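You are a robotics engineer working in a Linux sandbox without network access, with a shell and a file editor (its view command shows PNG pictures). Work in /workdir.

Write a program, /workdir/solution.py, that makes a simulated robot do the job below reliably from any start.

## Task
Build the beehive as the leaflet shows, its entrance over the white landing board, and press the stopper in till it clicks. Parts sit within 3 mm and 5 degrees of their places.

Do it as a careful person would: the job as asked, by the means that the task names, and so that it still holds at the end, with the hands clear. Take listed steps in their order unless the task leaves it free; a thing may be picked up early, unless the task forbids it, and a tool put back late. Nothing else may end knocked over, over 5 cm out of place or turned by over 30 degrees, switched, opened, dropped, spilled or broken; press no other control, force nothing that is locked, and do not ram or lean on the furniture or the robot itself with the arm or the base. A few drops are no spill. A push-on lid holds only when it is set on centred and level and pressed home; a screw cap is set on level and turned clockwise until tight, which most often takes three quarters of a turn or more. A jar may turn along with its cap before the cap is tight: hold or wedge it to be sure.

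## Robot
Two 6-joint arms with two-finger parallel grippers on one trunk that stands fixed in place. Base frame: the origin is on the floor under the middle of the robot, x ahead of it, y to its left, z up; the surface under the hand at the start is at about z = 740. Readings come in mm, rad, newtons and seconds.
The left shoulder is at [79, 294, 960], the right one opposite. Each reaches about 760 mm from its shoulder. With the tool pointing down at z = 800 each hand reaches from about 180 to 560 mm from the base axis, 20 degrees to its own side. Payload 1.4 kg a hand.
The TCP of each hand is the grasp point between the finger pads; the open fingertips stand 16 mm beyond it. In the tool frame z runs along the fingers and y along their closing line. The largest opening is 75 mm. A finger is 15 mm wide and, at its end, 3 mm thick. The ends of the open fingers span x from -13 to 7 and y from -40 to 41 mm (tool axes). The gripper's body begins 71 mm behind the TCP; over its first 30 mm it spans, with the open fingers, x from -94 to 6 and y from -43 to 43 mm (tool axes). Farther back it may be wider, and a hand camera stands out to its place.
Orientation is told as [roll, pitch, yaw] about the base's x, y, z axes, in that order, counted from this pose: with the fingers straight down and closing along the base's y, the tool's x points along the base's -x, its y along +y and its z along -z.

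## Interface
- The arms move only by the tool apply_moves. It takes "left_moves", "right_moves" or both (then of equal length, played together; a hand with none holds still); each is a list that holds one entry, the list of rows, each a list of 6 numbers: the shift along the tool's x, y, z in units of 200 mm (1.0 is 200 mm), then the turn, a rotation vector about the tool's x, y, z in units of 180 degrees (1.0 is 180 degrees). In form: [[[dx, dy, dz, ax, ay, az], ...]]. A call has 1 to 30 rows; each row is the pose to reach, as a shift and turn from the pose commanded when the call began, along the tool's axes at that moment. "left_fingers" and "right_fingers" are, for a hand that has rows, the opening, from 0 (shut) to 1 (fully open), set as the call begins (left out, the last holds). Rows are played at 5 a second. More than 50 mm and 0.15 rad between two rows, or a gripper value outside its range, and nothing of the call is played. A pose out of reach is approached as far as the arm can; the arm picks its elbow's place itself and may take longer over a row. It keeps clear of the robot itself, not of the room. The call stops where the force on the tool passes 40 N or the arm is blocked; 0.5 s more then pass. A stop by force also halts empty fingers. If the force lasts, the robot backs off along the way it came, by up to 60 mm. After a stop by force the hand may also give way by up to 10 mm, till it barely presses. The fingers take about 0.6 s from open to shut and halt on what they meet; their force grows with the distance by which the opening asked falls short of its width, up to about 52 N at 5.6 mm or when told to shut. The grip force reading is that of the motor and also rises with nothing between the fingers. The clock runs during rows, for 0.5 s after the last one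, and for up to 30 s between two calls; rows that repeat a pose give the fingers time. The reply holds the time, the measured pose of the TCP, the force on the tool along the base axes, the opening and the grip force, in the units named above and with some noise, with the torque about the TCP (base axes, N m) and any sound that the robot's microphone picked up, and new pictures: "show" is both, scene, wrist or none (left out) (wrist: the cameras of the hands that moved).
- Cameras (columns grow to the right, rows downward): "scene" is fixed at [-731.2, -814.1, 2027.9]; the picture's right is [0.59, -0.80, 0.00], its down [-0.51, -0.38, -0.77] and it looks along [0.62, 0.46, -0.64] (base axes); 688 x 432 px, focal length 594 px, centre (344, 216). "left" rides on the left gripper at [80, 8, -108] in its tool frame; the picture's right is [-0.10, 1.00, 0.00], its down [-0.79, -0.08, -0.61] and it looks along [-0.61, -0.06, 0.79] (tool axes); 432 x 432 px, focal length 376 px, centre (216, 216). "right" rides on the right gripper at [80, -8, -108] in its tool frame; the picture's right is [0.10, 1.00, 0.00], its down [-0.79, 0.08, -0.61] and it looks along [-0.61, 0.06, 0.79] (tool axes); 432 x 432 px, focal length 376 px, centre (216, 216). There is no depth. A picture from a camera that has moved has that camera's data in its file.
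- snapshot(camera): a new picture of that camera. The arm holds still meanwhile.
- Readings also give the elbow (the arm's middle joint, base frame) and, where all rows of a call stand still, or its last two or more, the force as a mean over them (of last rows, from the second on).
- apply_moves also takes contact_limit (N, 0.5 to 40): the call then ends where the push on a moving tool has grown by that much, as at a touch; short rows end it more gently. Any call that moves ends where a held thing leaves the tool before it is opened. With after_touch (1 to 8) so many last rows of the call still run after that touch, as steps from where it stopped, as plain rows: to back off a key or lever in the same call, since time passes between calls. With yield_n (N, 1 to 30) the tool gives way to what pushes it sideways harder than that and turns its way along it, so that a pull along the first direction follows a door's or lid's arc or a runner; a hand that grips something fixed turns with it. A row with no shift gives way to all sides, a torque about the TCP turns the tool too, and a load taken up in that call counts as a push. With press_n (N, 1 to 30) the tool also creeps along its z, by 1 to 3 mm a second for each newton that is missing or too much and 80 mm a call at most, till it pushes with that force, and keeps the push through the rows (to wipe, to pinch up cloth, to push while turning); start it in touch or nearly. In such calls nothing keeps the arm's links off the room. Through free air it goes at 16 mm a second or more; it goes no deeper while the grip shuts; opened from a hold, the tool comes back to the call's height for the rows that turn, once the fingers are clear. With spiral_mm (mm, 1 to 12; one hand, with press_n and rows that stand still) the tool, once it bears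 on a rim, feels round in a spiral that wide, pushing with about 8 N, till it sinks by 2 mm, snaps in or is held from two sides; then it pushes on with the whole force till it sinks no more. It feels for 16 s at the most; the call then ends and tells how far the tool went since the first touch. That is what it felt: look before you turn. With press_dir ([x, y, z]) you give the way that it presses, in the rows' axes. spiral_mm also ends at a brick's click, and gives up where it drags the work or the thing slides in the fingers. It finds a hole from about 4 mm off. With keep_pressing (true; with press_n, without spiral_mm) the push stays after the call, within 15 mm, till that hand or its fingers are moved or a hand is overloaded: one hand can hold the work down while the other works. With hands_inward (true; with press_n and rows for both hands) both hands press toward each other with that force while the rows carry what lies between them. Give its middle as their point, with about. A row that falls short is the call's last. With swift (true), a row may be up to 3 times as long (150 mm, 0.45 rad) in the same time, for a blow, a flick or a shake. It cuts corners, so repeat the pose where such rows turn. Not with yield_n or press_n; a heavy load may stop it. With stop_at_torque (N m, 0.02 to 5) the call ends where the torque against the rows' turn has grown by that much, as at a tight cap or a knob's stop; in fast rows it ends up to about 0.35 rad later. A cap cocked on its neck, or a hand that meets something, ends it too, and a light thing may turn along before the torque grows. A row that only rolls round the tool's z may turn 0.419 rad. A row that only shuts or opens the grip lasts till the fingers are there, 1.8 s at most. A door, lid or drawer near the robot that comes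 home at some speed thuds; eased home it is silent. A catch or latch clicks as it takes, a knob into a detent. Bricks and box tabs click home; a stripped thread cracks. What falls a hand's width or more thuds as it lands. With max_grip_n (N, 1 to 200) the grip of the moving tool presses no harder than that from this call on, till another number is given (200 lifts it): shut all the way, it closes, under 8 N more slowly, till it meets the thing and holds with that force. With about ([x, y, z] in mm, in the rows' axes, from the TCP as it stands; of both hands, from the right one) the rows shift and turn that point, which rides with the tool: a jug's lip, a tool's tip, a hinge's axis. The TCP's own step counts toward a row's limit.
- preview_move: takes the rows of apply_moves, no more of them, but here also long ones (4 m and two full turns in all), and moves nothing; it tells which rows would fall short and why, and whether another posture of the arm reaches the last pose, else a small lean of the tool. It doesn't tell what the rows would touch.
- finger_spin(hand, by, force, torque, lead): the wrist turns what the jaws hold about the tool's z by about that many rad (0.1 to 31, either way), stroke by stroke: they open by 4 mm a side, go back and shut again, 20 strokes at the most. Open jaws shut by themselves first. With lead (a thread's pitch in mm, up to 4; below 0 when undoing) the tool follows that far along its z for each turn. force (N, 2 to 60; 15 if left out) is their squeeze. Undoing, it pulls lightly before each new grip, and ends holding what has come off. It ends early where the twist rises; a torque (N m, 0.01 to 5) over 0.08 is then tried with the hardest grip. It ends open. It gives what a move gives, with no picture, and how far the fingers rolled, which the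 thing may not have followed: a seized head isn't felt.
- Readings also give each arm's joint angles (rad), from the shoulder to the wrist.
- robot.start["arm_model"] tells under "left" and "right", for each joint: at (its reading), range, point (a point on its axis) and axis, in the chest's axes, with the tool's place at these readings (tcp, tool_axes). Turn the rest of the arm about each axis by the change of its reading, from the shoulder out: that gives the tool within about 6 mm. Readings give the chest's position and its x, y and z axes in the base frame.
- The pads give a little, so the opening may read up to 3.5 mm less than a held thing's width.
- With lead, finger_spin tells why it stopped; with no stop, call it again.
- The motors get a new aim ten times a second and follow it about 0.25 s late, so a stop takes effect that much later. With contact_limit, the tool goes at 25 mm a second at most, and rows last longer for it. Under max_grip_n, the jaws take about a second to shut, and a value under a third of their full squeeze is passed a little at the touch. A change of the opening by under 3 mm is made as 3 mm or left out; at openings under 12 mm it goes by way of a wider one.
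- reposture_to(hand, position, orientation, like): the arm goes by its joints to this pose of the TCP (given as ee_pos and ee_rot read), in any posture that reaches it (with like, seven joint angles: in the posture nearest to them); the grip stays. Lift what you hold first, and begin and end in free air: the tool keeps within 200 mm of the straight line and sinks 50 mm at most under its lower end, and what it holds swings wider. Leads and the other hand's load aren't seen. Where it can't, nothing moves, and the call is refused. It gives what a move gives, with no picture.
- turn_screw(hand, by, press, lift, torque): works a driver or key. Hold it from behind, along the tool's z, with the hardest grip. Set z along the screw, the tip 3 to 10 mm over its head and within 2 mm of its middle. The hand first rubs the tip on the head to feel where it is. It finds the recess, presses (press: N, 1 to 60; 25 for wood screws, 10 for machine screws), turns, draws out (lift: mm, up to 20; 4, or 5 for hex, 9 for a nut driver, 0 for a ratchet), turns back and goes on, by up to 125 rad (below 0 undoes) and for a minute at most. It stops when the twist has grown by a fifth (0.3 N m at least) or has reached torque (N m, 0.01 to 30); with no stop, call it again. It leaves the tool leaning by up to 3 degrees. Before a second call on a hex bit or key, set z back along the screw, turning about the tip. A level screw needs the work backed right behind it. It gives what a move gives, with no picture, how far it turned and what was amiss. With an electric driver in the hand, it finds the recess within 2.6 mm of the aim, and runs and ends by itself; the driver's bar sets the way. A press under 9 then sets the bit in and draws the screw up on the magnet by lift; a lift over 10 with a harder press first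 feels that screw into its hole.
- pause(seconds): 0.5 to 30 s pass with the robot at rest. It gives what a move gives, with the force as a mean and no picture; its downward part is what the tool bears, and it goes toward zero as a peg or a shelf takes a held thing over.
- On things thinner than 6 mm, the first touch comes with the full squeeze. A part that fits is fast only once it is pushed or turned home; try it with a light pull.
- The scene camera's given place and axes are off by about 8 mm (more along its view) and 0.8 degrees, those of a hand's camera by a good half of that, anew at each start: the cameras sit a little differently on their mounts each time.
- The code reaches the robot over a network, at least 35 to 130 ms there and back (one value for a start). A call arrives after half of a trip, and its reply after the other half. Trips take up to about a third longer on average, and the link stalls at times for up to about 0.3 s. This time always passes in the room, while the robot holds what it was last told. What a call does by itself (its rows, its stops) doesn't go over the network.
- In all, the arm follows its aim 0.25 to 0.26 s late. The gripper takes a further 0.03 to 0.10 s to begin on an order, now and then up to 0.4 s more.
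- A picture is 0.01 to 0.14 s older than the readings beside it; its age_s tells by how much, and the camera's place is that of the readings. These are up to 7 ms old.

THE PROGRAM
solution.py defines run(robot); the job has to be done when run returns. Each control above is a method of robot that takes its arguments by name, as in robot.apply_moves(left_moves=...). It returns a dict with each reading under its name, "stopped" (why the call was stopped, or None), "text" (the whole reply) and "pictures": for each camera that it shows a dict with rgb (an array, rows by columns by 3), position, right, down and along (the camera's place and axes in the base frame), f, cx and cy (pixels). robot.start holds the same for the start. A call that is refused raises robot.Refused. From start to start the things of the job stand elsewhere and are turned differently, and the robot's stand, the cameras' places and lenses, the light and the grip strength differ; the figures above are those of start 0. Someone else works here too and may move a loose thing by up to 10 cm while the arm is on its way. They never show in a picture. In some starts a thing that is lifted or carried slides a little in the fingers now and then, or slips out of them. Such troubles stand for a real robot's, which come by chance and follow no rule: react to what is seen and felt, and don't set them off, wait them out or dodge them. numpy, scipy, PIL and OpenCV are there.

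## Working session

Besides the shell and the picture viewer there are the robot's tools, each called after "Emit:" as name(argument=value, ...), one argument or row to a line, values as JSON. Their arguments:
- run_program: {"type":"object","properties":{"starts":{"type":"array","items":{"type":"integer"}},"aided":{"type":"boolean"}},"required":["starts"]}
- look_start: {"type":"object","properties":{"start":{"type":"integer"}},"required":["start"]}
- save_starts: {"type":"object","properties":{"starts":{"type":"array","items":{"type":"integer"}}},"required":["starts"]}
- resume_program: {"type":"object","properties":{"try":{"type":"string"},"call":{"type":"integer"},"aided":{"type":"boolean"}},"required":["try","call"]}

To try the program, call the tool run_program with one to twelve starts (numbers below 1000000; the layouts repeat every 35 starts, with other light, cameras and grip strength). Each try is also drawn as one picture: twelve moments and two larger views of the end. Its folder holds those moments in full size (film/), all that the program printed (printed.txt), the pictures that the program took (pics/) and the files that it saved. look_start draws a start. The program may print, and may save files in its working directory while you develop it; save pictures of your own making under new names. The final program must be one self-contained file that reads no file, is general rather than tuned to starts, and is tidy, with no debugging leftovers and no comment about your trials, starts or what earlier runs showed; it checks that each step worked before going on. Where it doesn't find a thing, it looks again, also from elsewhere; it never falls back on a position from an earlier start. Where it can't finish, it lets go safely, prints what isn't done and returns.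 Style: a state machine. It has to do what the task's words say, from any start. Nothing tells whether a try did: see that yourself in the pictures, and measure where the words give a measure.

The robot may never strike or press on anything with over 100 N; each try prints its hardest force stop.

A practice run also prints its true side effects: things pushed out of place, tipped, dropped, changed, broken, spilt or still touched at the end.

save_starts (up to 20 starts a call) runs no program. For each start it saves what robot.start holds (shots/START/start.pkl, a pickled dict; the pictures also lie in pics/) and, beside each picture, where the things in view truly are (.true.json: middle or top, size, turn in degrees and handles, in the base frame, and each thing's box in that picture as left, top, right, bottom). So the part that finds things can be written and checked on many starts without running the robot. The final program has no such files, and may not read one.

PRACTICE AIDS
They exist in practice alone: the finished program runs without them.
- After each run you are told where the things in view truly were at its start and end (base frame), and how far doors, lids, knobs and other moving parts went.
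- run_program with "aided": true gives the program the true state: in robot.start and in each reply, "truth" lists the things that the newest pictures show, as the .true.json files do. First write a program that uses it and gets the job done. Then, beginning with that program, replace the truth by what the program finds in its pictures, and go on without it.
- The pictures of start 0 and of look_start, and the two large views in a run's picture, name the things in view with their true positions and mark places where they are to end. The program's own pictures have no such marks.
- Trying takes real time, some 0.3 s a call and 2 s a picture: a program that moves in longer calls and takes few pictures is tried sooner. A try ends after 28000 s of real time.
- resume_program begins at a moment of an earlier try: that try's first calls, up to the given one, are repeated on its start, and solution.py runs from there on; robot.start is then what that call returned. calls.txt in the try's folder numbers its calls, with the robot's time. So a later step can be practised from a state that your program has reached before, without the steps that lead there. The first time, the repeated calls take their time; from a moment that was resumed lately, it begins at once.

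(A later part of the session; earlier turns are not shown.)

```bash
cd /workdir/dev/src; cat f_scene*
```

```text
# ---------------------------------------------------------------- the scene

ON_TABLE = np.array([15, 15, 0.15, 0.001, 0.001, 0.15])
ANYHOW = np.array([15, 15, 12, 0.12, 0.12, 0.15])
FIT_FREEDOM = np.diag(np.square([1, 1, 1, 0.015, 0.015, 0.015]))
GOOD_FIT, SURPRISE = 0.5, 30.0
# How a part may slide between the pads: steps of the tool's frame there.
SLIDE_SPREAD = np.array([3, 0.2, 4, 0.005, 0.12, 0.005])
SLIDES = np.array([(x, 0, z, 0, pitch, 0) for x in range(-8, 9) for z in range(-5, 13)
                   for pitch in rad(np.arange(-24, 25, 1.5))])


def least_share(distance, vague):
    """How much of a thing's outline has to be in view to measure it."""
    return max(0.4 * vague, min((distance - 200) / 300, 0.6))


class Verdict(enum.Enum):
    """What a picture tells of a thing."""
    SEEN = enum.auto()
    HIDDEN = enum.auto()        # too little of it is in view
    AMISS = enum.auto()         # the little that is in view doesn't fit
    GONE = enum.auto()


class Thing(Body):
    """A thing of the scene. It lies on the table, rides in a hand or sits in the hive."""

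    def __init__(self, belief, kind):
        super().__init__(belief, None, np.eye(4), np.zeros(6))
        self.kind, self.shape = kind, kind.shape
        self.known = self.seated = self.fallen = False
        self.votes = np.zeros(4)

    def toppled(self):
        return self.kind.core is not None and lean(self.pose) > 0.6

    def facing_known(self):
        """Whether its marks have told its quarter turns apart."""
        return not self.kind.spots or self.votes[0] - self.votes[1::self.kind.turns].max() > 1.2


class View(Picture):
    """The newest picture of an arm's camera, with the state of the arm at that moment."""

    def __init__(self, arm):
        super().__init__(arm.reply["pictures"][arm.side])
        self.arm, self.camera = arm, arm.camera
        self.motors, self.sense, self.opening = arm.motors, arm.sense, arm.opening
        self.verdicts = {}

    def recall(self):
        self.arm.sense = self.sense
        self.arm.arrive(self.motors)

    def before(self, pose):
        return inv(self.camera.pose) @ pose

    def on_level(self, pixels, height):
        """Where the rays through pixels meet a level plane."""
        pose = self.camera.pose
        rays = self.rays(pixels) @ pose[:3, :3].T
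        return pose[:3, 3] + rays * (height - pose[Z, 3]) / np.minimum(rays[..., Z:], -0.01)

    def agreement(self, shape, pose, paint, free):
        """How much more of its paint lies on a shape than round it."""
        cover = self.silhouette(shape.hulls, pose)
        inner, outer = cover * free, (cv2.dilate(cover, np.ones((15, 15))) - cv2.dilate(cover, np.ones((5, 5)))) * free
        return (paint * inner).sum() / (inner.sum() + 20) - (paint * outer).sum() / (outer.sum() + 20)


class Scene:
    """What is known of the things on the table, kept up to date from the hands' pictures."""

    def __init__(self, robot):
        self.belief = Belief()
        self.arms = [Arm(robot, side, self.belief) for side in ("left", "right")]
        self.things = [Thing(self.belief, kind) for kind in (
            FLOOR, NEST, BROOD, HONEY, ROOF, LEAFLET, JAR, JAR, HOLDER, DIVIDER, SPOUT, CUP, CUP, STOPPER)]
        self.floor, self.large, self.leaflet, self.small = (
            self.things[0], self.things[:5], self.things[5], self.things[6:])
        self.floor.seated = True
        self.table_tint = {}

    def known(self):
        return [thing for thing in self.things if thing.known or thing.parent is not WORLD]

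    def hive(self):
        return [thing for thing in self.things if thing.seated]

    def top(self):
        """The uppermost large part of the hive so far."""
        return [thing for thing in self.large if thing.seated][-1]

    def other(self, arm):
        return self.arms[arm is self.arms[0]]

    def calibrate(self, arm, views):
        """Learn the table's colour in an arm's camera, and where the fingertips lie before it."""
        self.table_tint[arm] = np.median([view.tint[:150] for view in views], axis=(0, 1, 2))
        for sides in ((-1, 1), (0,)):
            alike = [view for view in views if (view.opening > 30) == (len(sides) == 2)]
            half = np.mean([view.opening for view in alike]) / 2 + FINGERTIP[Y]
            tips = np.array([(FINGERTIP[X], side * half, FINGERTIP[Z]) for side in sides])
            pixels, pose = find_fingertips(alike, len(sides)), inv(arm.camera.local)
            miss = (pixels - alike[0].project(carry(pose, tips))).ravel()
            slope = alike[0].slopes(pose, np.repeat(tips, 2, axis=0), np.tile(np.eye(2), (len(sides), 1)))
            doubt = slope @ self.belief.doubt(arm.camera, arm) @ slope.T + 4 * np.eye(len(miss))
            if miss @ np.linalg.solve(doubt, miss) < SURPRISE:
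                self.belief.absorb(arm.camera, arm, pose, slope.T @ slope / 2, slope.T @ miss / 2)

    def observe(self, arm, wanted=()):
        """Study the picture that an arm has just taken, and search it for the wanted things."""
        view = View(arm)
        self.mask_hands(view)
        things = [thing for thing in self.things if thing is not self.leaflet and (thing.known or thing in wanted)]
        self.study(view, things)
        return view

    def mask_hands(self, view):
        other = self.other(view.arm)
        view.block(hand_solids(view.opening), inv(view.camera.local), 4)
        centres, radii = arm_spheres(other.frames)
        view.block([centre + cuboid([-radius] * 3, [radius] * 3) for centre, radius in zip(centres, radii)],
                   view.before(np.eye(4)), 2)
        view.block(hand_solids(other.opening), view.before(other.pose), 6)

    def occluders(self, view, thing, but=()):
        poses = [(other.shape, view.before(other.pose)) for other in self.known() if other not in (thing, *but)]
        return ([(shape, pose) for shape, pose in poses if norm(pose[:2, 3]) < pose[Z, 3] + 2 * shape.radius()]
                + [(TRUNK, view.before(np.eye(4)))])

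    def uncovered(self, view, thing, but=()):
        """The pixels that no hand and no other known thing covers."""
        cover = np.float32(view.blocked)
        for shape, pose in self.occluders(view, thing, but):
            cover += view.silhouette(shape.solids(), pose)
        return cv2.dilate(cover, np.ones((3, 3))) == 0

    def study(self, view, things, strictness=0.0):
        """Update things from a view, and note in the view what it tells of each."""
        DEBUG > 1 and print('view', view.arm.side, view.arm.pose[:3, 3].round())
        for thing in sorted(things, key=lambda thing: (not thing.known, thing in self.small and thing.parent is not view.arm,
                                                       norm(view.before(thing.pose)[:3, 3]))):
            if view.verdicts.get(thing) is Verdict.SEEN:
                continue
            verdict = self.track(view, thing) if thing in self.known() else Verdict.GONE
            missing = verdict is Verdict.GONE or verdict is not Verdict.SEEN and not thing.known
            if missing and (thing is self.top() or thing.parent is WORLD and not thing.seated):
                thing.known = False
                verdict = Verdict.SEEN if self.discover(view, thing, strictness) else Verdict.GONE
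            if verdict is Verdict.SEEN:
                thing.known = True
                self.tell_facing(view, thing)
            view.verdicts[thing] = verdict

    def track(self, view, thing):
        """Measure a thing near its expected pose."""
        shape, pose, others = thing.shape, view.before(thing.pose), self.occluders(view, thing)
        points = view.outline(shape, pose, others)[0]
        if len(points) < 14:
            return Verdict.HIDDEN
        if thing.parent is view.arm:
            return self.track_in_hand(view, thing, others)
        doubt = self.belief.doubt(view.camera, thing)
        slope = view.slopes(pose, np.repeat(points, 2, axis=0), np.tile(np.eye(2), (len(points), 1)))
        blur = np.sqrt(((slope @ doubt) * slope).sum(1).mean())
        share = len(points) / len(view.outline(shape, pose)[0])
        distance = carry(pose, points)[:, Z].mean()
        vague = blur * distance / view.focal > 3
        if share < least_share(distance, vague):
            return Verdict.HIDDEN
        sighting = Sighting(pose)
        if blur < 6 or not vague:
            sighting = view.fit(shape, pose, 4 * doubt + FIT_FREEDOM, others, 2 + 2 * blur)
        if sighting.quality < GOOD_FIT + 0.15:
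            paint = view.paint(thing.kind.colour, self.table_tint[view.arm])
            offset, _ = view.match(shape, pose, int(min(20 + 3 * blur, 120)), paint)
            moved = doubt + np.diag(np.square(ON_TABLE * [1, 1, 1, 1, 1, 0])) / 9 * (not vague)
            second = view.fit(shape, view.shifted(pose, points.mean(0), moved, offset), 4 * doubt + 9 * FIT_FREEDOM, others)
            if (second.quality > sighting.quality + 0.08 and second.count > 0.6 * len(points)
                    and view.agreement(shape, second.pose, paint, self.uncovered(view, thing)) > 0.2):
                sighting = second
        DEBUG > 1 and print('   track', thing.kind.name, 'blur %.1f share %.2f q %.2f n %d' % (blur, share, sighting.quality, sighting.count), round(self.surprise(view, thing, sighting)) if sighting.count else '')
        if sighting.quality < GOOD_FIT:
            return Verdict.GONE if share > 0.45 and sighting.quality < 0.4 else Verdict.AMISS
        if self.surprise(view, thing, sighting) > SURPRISE:
            if share < 0.2 or sighting.quality < GOOD_FIT + 0.15:
                return Verdict.AMISS
            if norm(carry(sighting.pose, points) - carry(pose, points), axis=1).mean() > 3:
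                self.unsettle(thing)
        self.believe(view, thing, sighting)
        return Verdict.SEEN

    def track_in_hand(self, view, thing, others):
        """Measure a held part, which may have slid between the pads."""
        shape, pose, pads = thing.shape, view.before(thing.pose), view.arm.pose @ shift(PAD)
        self.belief.loosen(thing, SLIDE_SPREAD / 12, pads)
        doubt = 4 * self.belief.doubt(view.camera, thing) + FIT_FREEDOM
        sighting = view.fit(shape, pose, doubt, others, 3)
        slide = adjoint(inv(thing.pose) @ pads) * SLIDE_SPREAD
        trials = view.before(pads) @ shift(SLIDES[:, :3]) @ turn(Y, SLIDES[:, 4]) @ inv(pads) @ thing.pose
        ranks, sizes = view.rank(shape, pose, trials), SLIDES / SLIDE_SPREAD
        ranks *= 1 - 0.01 * (sizes ** 2).sum(1)
        needed = sighting.quality + 0.05
        for _ in range(5):
            best = ranks.argmax()
            ranks[norm(sizes - sizes[best], axis=1) < 0.6] = 0
            other = view.fit(shape, trials[best], doubt + slide @ slide.T, others, 2)
            if other.quality > needed and other.count > 0.6 * sighting.count:
                sighting, needed = other, other.quality
        DEBUG > 1 and print('   held', thing.kind.name, 'q %.2f n %d' % (sighting.quality, sighting.count), round(self.surprise(view, thing, sighting)) if sighting.count else '', as_step(inv(view.before(pads)) @ sighting.pose @ inv(thing.pose) @ pads) * D6)
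        if sighting.quality < GOOD_FIT:
            return Verdict.AMISS
        if self.surprise(view, thing, sighting) > 12:
            self.belief.loosen(thing, SLIDE_SPREAD, pads)
        self.believe(view, thing, sighting)
        return Verdict.SEEN

    def believe(self, view, thing, sighting):
        """Take in a sighting, the less the more it surprises."""
        trust = min(1, 12 / (self.surprise(view, thing, sighting) + 1))
        self.belief.absorb(view.camera, thing, sighting.pose, trust * sighting.info, trust * sighting.pull)

    def surprise(self, view, thing, sighting):
        """The squared distance, in standard deviations, between a sighting and what was expected."""
        prior = inv(self.belief.doubt(view.camera, thing) + 0.01 * FIT_FREEDOM)
        gap = as_step(inv(view.before(thing.pose)) @ sighting.pose)
        step = np.linalg.solve(prior + sighting.info, sighting.info @ gap + sighting.pull)
        return step @ prior @ step + (step - gap) @ sighting.info @ (step - gap)

    def unsettle(self, thing):
        """Allow for a thing having moved since it was last seen."""
        if thing.parent is WORLD:
            self.belief.loosen(thing, [8, 8, 0, 0, 0, 0.1])
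        else:
            self.belief.loosen(thing, [2, 2, 2, 0.04, 0.04, 0.04])
        if isinstance(thing.parent, Thing):
            self.unsettle(self.floor)

    def take(self, arm, thing, grip):
        """The fingers have shut on a thing: it rides with them, drawn flat between their pads."""
        self.belief.rehang(thing, arm)
        self.belief.loosen(thing, [1.0, 3.0, 1.0, 0.04, 0.02, 0.04], arm.pose @ shift(PAD))
        closing, pad = grip[:3, Y], grip[:3, 3]
        level = np.cross(closing, AXES[Z])
        slopes = np.array([np.r_[closing, np.cross(pad, closing)] / 0.6, np.r_[0, 0, 0, level] / 0.015,
                           np.r_[0, 0, 0, AXES[Z]] / 0.01 * bool(thing.kind.turns)])
        self.belief.absorb(arm, thing, inv(grip), slopes.T @ slopes, np.zeros(6))
        arm.load = thing

    def discover(self, view, thing, strictness):
        """Look for a thing anywhere in a view, beginning with the patches of its colour."""
        root = self.floor if thing.seated else thing
        memory, finds = (root.local, self.belief.cov.copy()), []
        free = self.uncovered(view, thing, self.hive() * thing.seated)
        paint = view.paint(thing.kind.colour, self.table_tint[view.arm]) * free
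        _, _, stats, centres = cv2.connectedComponentsWithStats(np.uint8(cv2.GaussianBlur(paint, (0, 0), 2.5) > 0.3))
        patches = np.argsort(-stats[1:, cv2.CC_STAT_AREA])[:10] + 1
        for (stances, spread), patch in itertools.product(self.ways_to_lie(thing), patches):
            self.lay_down(view, thing, centres[patch], stances[0], spread * [1, 1, 1, 1, 1, 0])
            area = view.silhouette(thing.shape.hulls, view.before(thing.pose)).sum() + 1
            if not (in_work_area(thing.pose[:3, 3]) and 0.2 < stats[patch, cv2.CC_STAT_AREA] / area < 2.2):
                continue
            trials = self.likely_poses(view, thing, stances, paint, int(0.5 * area ** 0.5) + 4)
            closer = view.project(carry(trials[0][0], thing.shape.bounds()).mean(0))
            if norm(closer - centres[patch]) > 10:
                self.lay_down(view, thing, closer, stances[0], spread * [1, 1, 1, 1, 1, 0])
                trials = trials[:2] + self.likely_poses(view, thing, stances, paint, int(0.2 * area ** 0.5) + 4)
            for pose, stance in trials:
                merit, sighting = self.verify(view, thing, pose, stance, spread, paint, free, strictness)
                if merit:
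                    finds.append((merit - 0.1 * (spread is ANYHOW), sighting, stance, spread))
        if not finds:
            root.local, self.belief.cov = memory
            return False
        _, sighting, stance, spread = max(finds, key=lambda find: find[0])
        self.lay_like(view, thing, sighting.pose, stance, spread)
        self.belief.absorb(view.camera, thing, sighting.pose, sighting.info, sighting.pull)
        if thing is root:
            thing.votes = np.zeros(4)
        return True

    def ways_to_lie(self, thing):
        """Groups of poses about the vertical through the origin in which a thing may lie, each with its doubt."""
        kind = thing.kind

        def turned(level, stances, count):
            return np.array([lift(level) @ turn(Z, rad(10 * step)) @ stance
                             for stance in stances for step in range(count)])

        upright = turned(TABLE, [kind.stance(0)], 36 // kind.turns if kind.turns else 1)
        if thing.seated and thing is not self.floor:
            return [(turned(thing.pose[Z, 3], [turn(Z, heading(thing.pose) - rad(40))], 9), ON_TABLE)]
        if not thing.fallen:
            return [(upright, ON_TABLE)]
        if kind.core is None:
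            leaning = [kind.stance(0)] + [kind.stance(16, axis) for axis in rad(np.arange(0, 360, 45))]
            return [(upright, ON_TABLE)] + [(turned(level, leaning, len(upright)), ANYHOW)
                                            for level in {TABLE, max(TABLE, round(thing.pose[Z, 3], -1))}]
        lying = [turned(TABLE, [kind.stance(rest)], 36 if kind.turns or rest % 180 else 1) for rest in kind.rests]
        return [(stances, ON_TABLE) for stances in lying]

    def lay_down(self, view, thing, pixel, stance, spread):
        """Start a thing afresh in a stance, with its middle at a pixel; the hive goes with a seated one."""
        middle = carry(stance, thing.shape.bounds()).mean(0)
        pose, root = shift(view.on_level(pixel, middle[Z]) - middle) @ stance, self.floor if thing.seated else thing
        self.belief.restart(root, pose @ inv(thing.pose) @ root.pose, spread)

    def lay_like(self, view, thing, seen, stance, spread):
        """Start a thing afresh in a stance, placed and turned like a pose before the camera."""
        self.lay_down(view, thing, view.project(carry(seen, thing.shape.bounds()).mean(0)),
                      turn(Z, heading(view.camera.pose @ seen @ inv(stance))) @ stance, spread)

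    def likely_poses(self, view, thing, stances, paint, reach):
        """The few stances and distances in which a thing that lies in the first stance matches the picture best."""
        middle, trials = thing.shape.bounds().mean(0), []
        pose, doubt = view.before(thing.pose), self.belief.doubt(view.camera, thing)
        step = 2 * (thing.pose[Z, :3] @ doubt[:3, :3] @ thing.pose[Z, :3]) ** 0.5
        for deeper in (-step, 0, step) if step * reach > pose[Z, 3] else (0,):
            placed = view.shifted(pose, middle, doubt, [0, 0, deeper])
            trials += [(*view.match(thing.shape, placed @ inv(stances[0]) @ stance, reach, paint), placed, stance)
                       for stance in stances]
        return [(view.shifted(placed, middle, doubt, offset) @ inv(stances[0]) @ stance, stance)
                for offset, _, placed, stance in sorted(trials, key=lambda trial: -trial[1])[:4 + len(trials) // 100]]

    def verify(self, view, thing, pose, stance, spread, paint, free, strictness):
        """Fit a thing from a likely pose. Gives the merit of that find, 0 if it isn't the thing, and the fit."""
        shape = thing.shape
        self.lay_like(view, thing, pose, stance, spread)
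        doubt, others = self.belief.doubt(view.camera, thing), self.occluders(view, thing)
        widest = 2.5 + view.silhouette(shape.hulls, pose).sum() ** 0.5 / 30
        sighting = view.fit(shape, pose, doubt, others, widest)
        for widest, needless in ((widest, 0.7), (widest, 0.6), (4, 1)):
            if 0.3 < sighting.quality < needless:
                sighting = view.fit(shape, sighting.pose, doubt, others, widest)
        share = sighting.count / (len(view.outline(shape, sighting.pose)[0]) + 1)
        agreement = view.agreement(shape, sighting.pose, paint, free)
        self.lay_like(view, thing, sighting.pose, stance, spread)
        DEBUG > 1 and print('     try', thing.kind.name, thing.pose[:3, 3].round(), 'lean %.0f' % np.degrees(lean(thing.pose)), 'q %.2f n %d share %.2f agree %.2f' % (sighting.quality, sighting.count, share, agreement), round(self.surprise(view, thing, sighting)) if sighting.count else '')
        found = (sighting.quality > 0.58 + strictness and share > 0.5 + strictness and agreement > 0.25
                 and self.surprise(view, thing, sighting) < SURPRISE)
        return found * (sighting.quality + 0.3 * agreement), sighting

    def tell_facing(self, view, thing):
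        """Weigh the quarter turns of a loose square thing by the marks in view."""
        if not thing.kind.spots or thing.parent is not WORLD or thing.seated and thing is not self.top():
            return
        others = self.occluders(view, thing)
        for quarter in range(4):
            pose = view.before(thing.pose @ turn(Z, quarter * np.pi / 2))
            for spot in thing.kind.spots:
                hidden = thing.shape.hides(inv(pose)[:3, 3], spot[1:], 0.5).any()
                if not hidden and view.shows(carry(pose, spot), others).all():
                    thing.votes[quarter] += view.stands_out(spot, pose)
        DEBUG > 1 and print('   votes', thing.kind.name, thing.votes)
        quarter = int(thing.votes.argmax())
        self.belief.reframe(thing, turn(Z, quarter * np.pi / 2))
        thing.votes = np.roll(thing.votes, -quarter)

    def find_leaflet(self, views):
        """Find the line where the white sheet stands on the table."""
        rims = []
        for view in views:
            view.recall()
            white = view.paint(LEAFLET.colour, self.table_tint[view.arm]) * self.uncovered(view, self.leaflet) > 0.5
            white = cv2.morphologyEx(np.uint8(white), cv2.MORPH_OPEN, np.ones((3, 3)))
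            rims += [view.on_level(rim[:, 0], TABLE)[:, :2]
                     for rim in cv2.findContours(white, cv2.RETR_EXTERNAL, cv2.CHAIN_APPROX_NONE)[0]
                     if cv2.contourArea(cv2.convexHull(rim)) > 4000]
        points = np.vstack(rims + [np.zeros((0, 2))])
        points = points[in_work_area(points)]
        trials = []
        for yaw in rad(np.arange(-135, -45, 0.5)) if len(points) else ():
            across, behind = (points @ turn(Z, yaw)[:2, :2]).T
            front = np.percentile(behind, 3)
            foot = across[abs(behind - front) < 5]
            trials.append((len(foot), turn(Z, yaw) @ shift([np.percentile(foot, [0.5, 99.5]).mean(), front, TABLE])))
        if trials:
            pose = max(trials, key=lambda trial: trial[0])[1]
            self.belief.restart(self.leaflet, pose @ turn(X, -LEAFLET_LEAN), np.zeros(6))
            self.leaflet.known = True

    def digest_survey(self, views):
        """Work through the survey's pictures: large things first, as they show the arms' errors best."""
        for arm in self.arms:
            self.calibrate(arm, [view for view in views if view.arm is arm])
        for view in views:
            view.recall()
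            self.mask_hands(view)
        for things, strictness in ((self.large, 0.15), (self.large, 0.0), (self.small, 0.15), (self.small, 0.0)):
            if things is self.small and not self.leaflet.known:
                self.find_leaflet(views)
            for view in views:
                view.recall()
                self.study(view, things, strictness)

DEBUG = False
```

```bash
cd /workdir/dev/src; cat g_planner*
```

```text
# ---------------------------------------------------------------- planning

TILTS = rad(np.array([-24, -16, -8, 0, 7, 14, 18, 22, 28, 35, 42, 48]))
HOVER = 55.0
OPEN_GAP, RELEASE_GAP = 18.0, 9.0
TRAVEL_ROOM = 28.0
LEG_COST = 3.0
LOOKOUTS = np.array(sorted([(reach * np.cos(angle), reach * np.sin(angle), rise) for reach in (50, 100, 150, 200, 250)
                            for angle in rad(np.arange(0, 360, 30)) for rise in (15, -45, -100)], key=norm))
STAGING_SPOTS = np.array([(x, y, TABLE) for x in range(230, 610, 25) for y in range(-400, 620, 25)], float)


@dataclass
class Grips:
    """Ways to hold a part: the tool's poses in its frame, its widths there, and what speaks against each."""
    poses: np.ndarray
    widths: np.ndarray
    penalties: np.ndarray


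def grips_of(kind, toppled):
    """The grips by a part's holds or, if it has toppled, those from all round its middle."""
    if toppled:
        poses = [shift(kind.core) @ tool_pose(np.zeros(3), np.pi / 2, tilt) @ shift([0, 0, -11])
                 for tilt in rad(np.arange(0, 360, 6))]
        return Grips(np.array(poses), np.full(len(poses), kind.holds[0][2]), np.zeros(len(poses)))
    grips = []
    for (place, bearing, width, penalty), tilt in itertools.product(kind.holds, TILTS):
        ahead = PAD[Z] * np.sin(tilt) - PAD[X] * np.cos(tilt)
        drop = 16 * np.cos(tilt) + max(7 * np.sin(tilt), -5 * np.sin(tilt))
        grips.append((shift(place) @ turn(Z, bearing) @ tool_pose([-ahead, 0, drop], 0, tilt), width,
                      penalty + (tilt / rad(28)) ** 2))
    return Grips(*map(np.array, zip(*grips)))


def upward(tool):
    """The way in which open fingers come free of what they stand round."""
    return unit(np.cross(np.cross(tool[..., :3, Y], AXES[Z]), tool[..., :3, Y]))


@dataclass
class Leg:
    """One carry of a part: to its seat, or else to a free place on the table."""
    arm: Arm
    grip: np.ndarray        # the tool's pose in the part's frame
    width: float            # the part's width between the fingers
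    base: Thing             # the part that takes it, or WORLD
    place: np.ndarray       # its pose in that frame
    choice: tuple           # the numbers of the arm and of the grip

    def goal(self):
        return self.place if self.base is WORLD else self.base.pose @ self.place

    def way(self, kind):
        """The direction in which a part enters its place."""
        return -AXES[Z] if self.base is WORLD else self.goal()[:3, :3] @ kind.entry


class Planner:
    """Chooses arms, grips, viewpoints and paths that keep clear of everything known."""

    def __init__(self, scene):
        self.scene = scene

    def obstacles(self, but=None):
        return [(TRUNK, np.eye(4))] + [(thing.shape, thing.pose) for thing in self.scene.things
                                       if thing is not but and thing.pose[Z, 3] > 0]

    def clearance(self, arm, joints, opening, obstacles, load=None):
        """The free room round an arm, its hand and its load in each of many postures."""
        frames = chain(arm.parent.pose, joints)
        hand = hand_points(min(opening, FULL_OPENING))
        # The robot keeps clear of itself by its own readings.
        as_read = carry(chain(arm.root, arm.to_motors(joints))[-1], hand[:, :3])
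        own = TRUNK.distance(as_read.reshape(-1, 3)).reshape(as_read.shape[:2]).min(1) - 9
        if load is not None:
            hand = np.vstack([hand, np.pad(carry(load.local, load.shape.points[::2]), ((0, 0), (0, 1)))])
        centres, radii = arm_spheres(frames)
        points = np.concatenate([centres[:, 3:], carry(frames[-1], hand[:, :3])], 1)
        radii = np.r_[radii[3:], hand[:, 3]]
        room = np.minimum(points[..., Z] - TABLE, 100 + radii)
        for shape, pose in obstacles:
            corners = carry(pose, cuboid(*shape.bounds()))
            near = np.all((points > corners.min(0) - 80) & (points < corners.max(0) + 80), axis=-1)
            if near.any():
                room[near] = np.minimum(room[near], shape.distance(carry(inv(pose), points[near])))
        return np.minimum((room - radii).min(1), own)

    def strain(self, arm, tools, opening, obstacles):
        """The cost of tool poses for an arm. The first axis runs along each one's way out."""
        joints = arm.solve(tools)
        margin = arm.margin(joints).min(0)
        fits = margin > 0.06
        room = np.full(margin.shape, -np.inf)
        if fits.any():
            room[fits] = self.clearance(arm, joints[:, fits].reshape(-1, 6), opening,
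                                        obstacles).reshape(len(tools), -1).min(0)
        eyes = (tools[0] @ arm.camera.local)[:, :3, 3]
        blind = TRUNK.distance(0.65 * eyes + 0.35 * tools[0, :, :3, 3]) < 12
        cost = (2 * np.maximum(1 - margin / 0.3, 0) ** 2 + 0.05 * joints[0, :, 5] ** 2 + 0.3 * joints[0, :, 4] ** 2
                + 1.5 * blind + np.where(room > 0, np.maximum(1 - room / 2, 0) / 2, 6 - room))
        return np.where(room > -2.5, cost, np.inf)

    def site(self, thing, pose, spins, grips, gap, way_in=None):
        """For each arm and grip, the cost of having a part at a pose, and the best of its spins there."""
        ways = [np.zeros(3), (0, 0, HOVER / 2), (0, 0, HOVER)] + ([] if way_in is None else [way_in, way_in + (0, 0, 30)])
        tools = pose @ spins[:, None] @ grips.poses
        slant = abs(tools[..., Z, Y])
        usable = (tools[..., Z, Z] < -0.6) & (slant < slant.min() + 0.3)
        obstacles = self.obstacles(thing) + [(thing.shape, pose)]
        costs = np.full((2,) + usable.shape, np.inf)
        for (hand, arm), width in itertools.product(enumerate(self.scene.arms), set(grips.widths)):
            these = usable & (grips.widths == width)
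            if these.any():
                costs[hand][these] = self.strain(arm, shift(np.array(ways))[:, None] @ tools[these], width + gap, obstacles)
        costs += grips.penalties / 2 + 10 * slant ** 2
        return costs.min(1), spins[costs.argmin(1)]

    def staging_poses(self, thing, stances, count):
        """Poses on the table, well apart from one another, where a part could be put down."""
        room = np.min([shape.distance(carry(inv(pose), STAGING_SPOTS + (0, 0, 12)))
                       for shape, pose in self.obstacles(thing)], axis=0) - thing.shape.radius()
        room -= 30 * (norm(STAGING_SPOTS - self.scene.floor.pose[:3, 3], axis=1) < 150 + thing.shape.radius())
        merit = np.where(room > 18, np.minimum(room, 60) - abs(STAGING_SPOTS[:, Y]) / 4, -np.inf)
        merit[np.argmin(norm(STAGING_SPOTS - thing.pose[:3, 3], axis=1) - 3 * np.minimum(room, 20))] += 200
        merit[room.argmax()] = max(merit[room.argmax()], -200)
        spots = []
        while len(spots) < count and np.isfinite(merit.max()):
            spots.append(STAGING_SPOTS[merit.argmax()])
            merit[norm(STAGING_SPOTS - spots[-1], axis=1) < 60] = -np.inf
        yaws = np.arange(0, 2 * np.pi / max(thing.kind.turns, 1), rad(30))
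        return [shift(spot) @ turn(Z, yaw) @ thing.kind.stance(stance) for spot in spots for stance in stances
                for yaw in (yaws if thing.kind.turns or stance else yaws[:1])]

    def first_leg(self, thing, base, seat, avoid):
        """The first carry on the cheapest way of a part to its seat, or None if there is no way."""
        kind, goal, toppled = thing.kind, base.pose @ seat, thing.toppled()
        grips, spins = grips_of(kind, toppled), kind.spins()
        way_in = -(kind.depth + 8) * goal[:3, :3] @ kind.entry
        sites = [self.site(thing, thing.pose, spins, grips, OPEN_GAP),
                 self.site(thing, goal, spins, grips, RELEASE_GAP, way_in)]
        for hand, grip in avoid:
            sites[0][0][hand] += 0.5 + 1.2 * np.exp(-((np.arange(len(grips.poses)) - grip) / 3) ** 2)
        places, rest = [thing.pose, seat], [np.inf, np.inf if toppled else 0.0]
        if (sites[0][0] + sites[1][0]).min() + rest[1] > LEG_COST + 0.5:
            for place in self.staging_poses(thing, kind.rests + kind.leans if toppled else (0,), 4 if toppled else 11):
                turned = lean(place) > 0.01 and not kind.turns
                sites.append(self.site(thing, place, spins[::12] if turned else spins, grips, OPEN_GAP))
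                places.append(place)
                rest.append(LEG_COST + 10 * lean(place) if toppled and lean(place) < 0.5 else np.inf)
        costs, rest = np.array([cost for cost, _ in sites]), np.array(rest)
        costs[1] *= 1.5
        legs = np.array([(cost + costs).min((1, 2)) for cost in costs]) + LEG_COST
        for _ in range(2):
            rest = np.minimum(rest, (legs + rest).min(1))
        stop = 1 + int((legs[0] + rest)[1:].argmin())
        DEBUG and print('  plan cost %.1f' % (legs[0, stop] + rest[stop]), end=' ')
        if not np.isfinite(legs[0, stop] + rest[stop]):
            return None
        hand, grip = np.unravel_index((costs[0] + costs[stop]).argmin(), costs[0].shape)
        here, there = sites[0][1][hand, grip], sites[stop][1][hand, grip]
        return Leg(self.scene.arms[hand], here @ grips.poses[grip], grips.widths[grip], base if stop == 1 else WORLD,
                   places[stop] @ there @ inv(here), (hand, grip))

    def allows(self, leg):
        """Whether the held part can reach the leg's goal as it now lies in the fingers."""
        arm, part = leg.arm, leg.arm.load
        backs = np.outer([0, -part.kind.depth - 4], leg.way(part.kind))
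        joints = arm.solve(shift(backs) @ leg.goal() @ inv(part.local))
        room = self.clearance(arm, joints, arm.opening, self.obstacles(part))
        DEBUG and print('  allows margin %.2f room %.1f' % (arm.margin(joints).min(), room.min()))
        return arm.margin(joints).min() > 0.025 and room.min() > -5

    @staticmethod
    def rise_to_see(arm, tool):
        """How far a loaded hand has to rise from a pose for its camera to see the load past the trunk."""
        for rise in range(0, 40, 4):
            pose = lift(rise) @ tool
            points = carry(pose @ arm.load.local, arm.load.shape.points)
            if TRUNK.hides((pose @ arm.camera.local)[:3, 3], points, -2).mean() < 0.15:
                break
        return rise

    def parking(self, leg, tried):
        """A leg that puts the held part down wherever it can as it now lies in the fingers."""
        part, hand = leg.arm.load, self.scene.arms.index(leg.arm)
        grips = Grips(inv(part.local)[None], np.array([leg.width]), np.zeros(1))
        choices = []
        for place in self.staging_poses(part, part.kind.rests, 12):
            costs, spins = self.site(part, place, part.kind.spins(), grips, OPEN_GAP)
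            cost = (min(costs[hand, 0], 50) + norm(place[:2, 3] - part.pose[:2, 3]) / 300 + 3 * lean(place)
                    + sum(norm(place[:3, 3] - other) < 30 for other in tried))
            choices.append((cost, place @ spins[hand, 0]))
        return Leg(leg.arm, grips.poses[0], leg.width, WORLD, min(choices, key=lambda choice: choice[0])[1], leg.choice)

    def pusher(self, spot, way, force):
        """An arm and the pose in which its shut fingertips touch a spot, fit to push it one way."""
        tools = np.array([tool_pose(spot, bearing, tilt) @ shift([-1, 0, -16])
                          for tilt in TILTS for bearing in rad(np.arange(0, 360, 15))])
        reach = ((carry(tools, cuboid((-5, -2, 16), (7, 2, 16))) - spot) @ way).max(1)
        tools = shift(-reach[:, None] * way) @ tools
        ways = shift(np.array([-4 * way, -15 * way, -15 * way + (0, 0, 30)]))
        choices = []
        for arm in self.scene.arms:
            for tool, cost in zip(tools, self.strain(arm, ways[:, None] @ tools, 0, self.obstacles())):
                give = arm.give(arm.solve(tool), force * way)
                choices.append((cost + 6 * norm(give) + 3 * lean(tool @ DOWN) ** 2, arm, tool))
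        cost, arm, tool = min(choices, key=lambda choice: choice[0])
        return (arm, tool) if np.isfinite(cost) else (None, None)

    def path(self, arm, goal, opening):
        """Joint angles from where an arm stands to a goal (up, across and down), and whether that way is free."""
        ends = to_polar(np.array([arm.joints, goal]))
        obstacles, best = self.obstacles(arm.load), (-np.inf, None)
        for rise, pull in itertools.product((-400, 0, 25, 50, 80, 120, 160, 210, 260), (0, 70, 140, -70)):
            high = ends.copy()
            high[:, 2] = np.maximum(ends[:, 2], min(ends[:, 2].max() + rise, 330))
            reach = np.sqrt(np.maximum(512 ** 2 - high[:, 2] ** 2, 0))
            high[:, 1] = np.where(high[:, 2] > ends[:, 2], np.minimum(ends[:, 1], reach), ends[:, 1])
            corners = np.array([ends[0], high[0], high.mean(0) - (0, pull, 0, 0, 0, 0), high[1], ends[1]])
            lengths = norm(np.diff(corners, axis=0) * (450, 1, 1, 250, 250, 120), axis=1) + 1e-6
            along = np.linspace(0, lengths.sum(), int(lengths.sum() / 14) + 3)
            polar = np.array([np.interp(along, np.r_[0, np.cumsum(lengths)], column) for column in corners.T]).T
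            joints = arm.within_limits(from_polar(polar))
            room = self.clearance(arm, joints, opening, obstacles, arm.load)
            needed = np.minimum(np.minimum(room[0] + np.maximum(0.4 * along - 10, -1),
                                           room[-1] + np.maximum(0.4 * along[::-1] - 10, -1)), TRAVEL_ROOM)
            merit = np.minimum(room - needed, 0).min() - 0.002 * lengths.sum()
            if merit > best[0]:
                best = (merit, joints, np.all(room > np.minimum(needed, 0) - 2), room.min())
            if np.all(room >= needed):
                break
        DEBUG and best[0] < -5 and best[3] < 10 and print('  tight path %.1f room %.1f' % (best[0], best[3]), best[2])
        return best[1:3]

    def viewpoint(self, target, distance, merit=None, tried=()):
        """An arm and its joint angles that bring a place into the free upper part of its picture."""
        choices = []
        for arm in self.scene.arms:
            ahead = carry(arm.camera.local, distance * unit(np.array([[0, -0.2, 1]])))[0]
            tools = np.array([tool_pose(target, bearing, tilt) @ shift(-ahead) for tilt in rad([-20, -5, 10, 25, 40])
                              for bearing in rad(np.arange(0, 360, 15))])
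            joints = arm.solve(tools)
            tools, joints = tools[arm.margin(joints) > 0.08], joints[arm.margin(joints) > 0.08]
            rooms = self.clearance(arm, joints, FULL_OPENING, self.obstacles()) if len(joints) else []
            for tool, posture, room in zip(tools, joints, rooms):
                eye = (tool @ arm.camera.local)[:3, 3]
                hidden = sum(shape.hides(carry(inv(pose), eye[None])[0], carry(inv(pose), target[None]), -5)[0]
                             for shape, pose in self.obstacles() if shape.distance(carry(inv(pose), target[None])) > 8)
                cost = (0.3 * norm(posture - arm.joints) + lean(tool @ DOWN) + max(25 - room, 0) / 5 + 3 * hidden
                        + sum(2 * np.exp(-norm(eye - other) / 60) for other in tried) - (merit(eye) if merit else 0))
                if room > 8:
                    choices.append((cost, arm, posture))
        return min(choices, key=lambda choice: choice[0])[1:] if choices else (None, None)

    def lookout(self, view, tool):
        """The pose nearest to a given one from which a loaded hand's camera sees enough of the hive."""
        arm, load = view.arm, view.arm.load
        tools = shift(LOOKOUTS) @ tool
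        joints = arm.solve(tools)
        free = (arm.margin(joints) > 0.08) & (self.clearance(arm, joints, arm.opening, self.obstacles(load), load) > 14)
        for pose in [tool, *tools[free]]:
            back = inv(pose @ arm.camera.local)
            placed = [(thing.shape, back @ thing.pose) for thing in self.scene.large if thing.seated]
            others = [(load.shape, back @ pose @ load.local), (TRUNK, back)]
            for k, (shape, seen) in enumerate(placed):
                points = view.outline(shape, seen, others + placed[:k] + placed[k + 1:])[0]
                if len(points) > 30 and (len(points) / len(view.outline(shape, seen)[0])
                                         > 0.04 + least_share(carry(seen, points)[:, Z].mean(), True)):
                    return pose
        return tool
```

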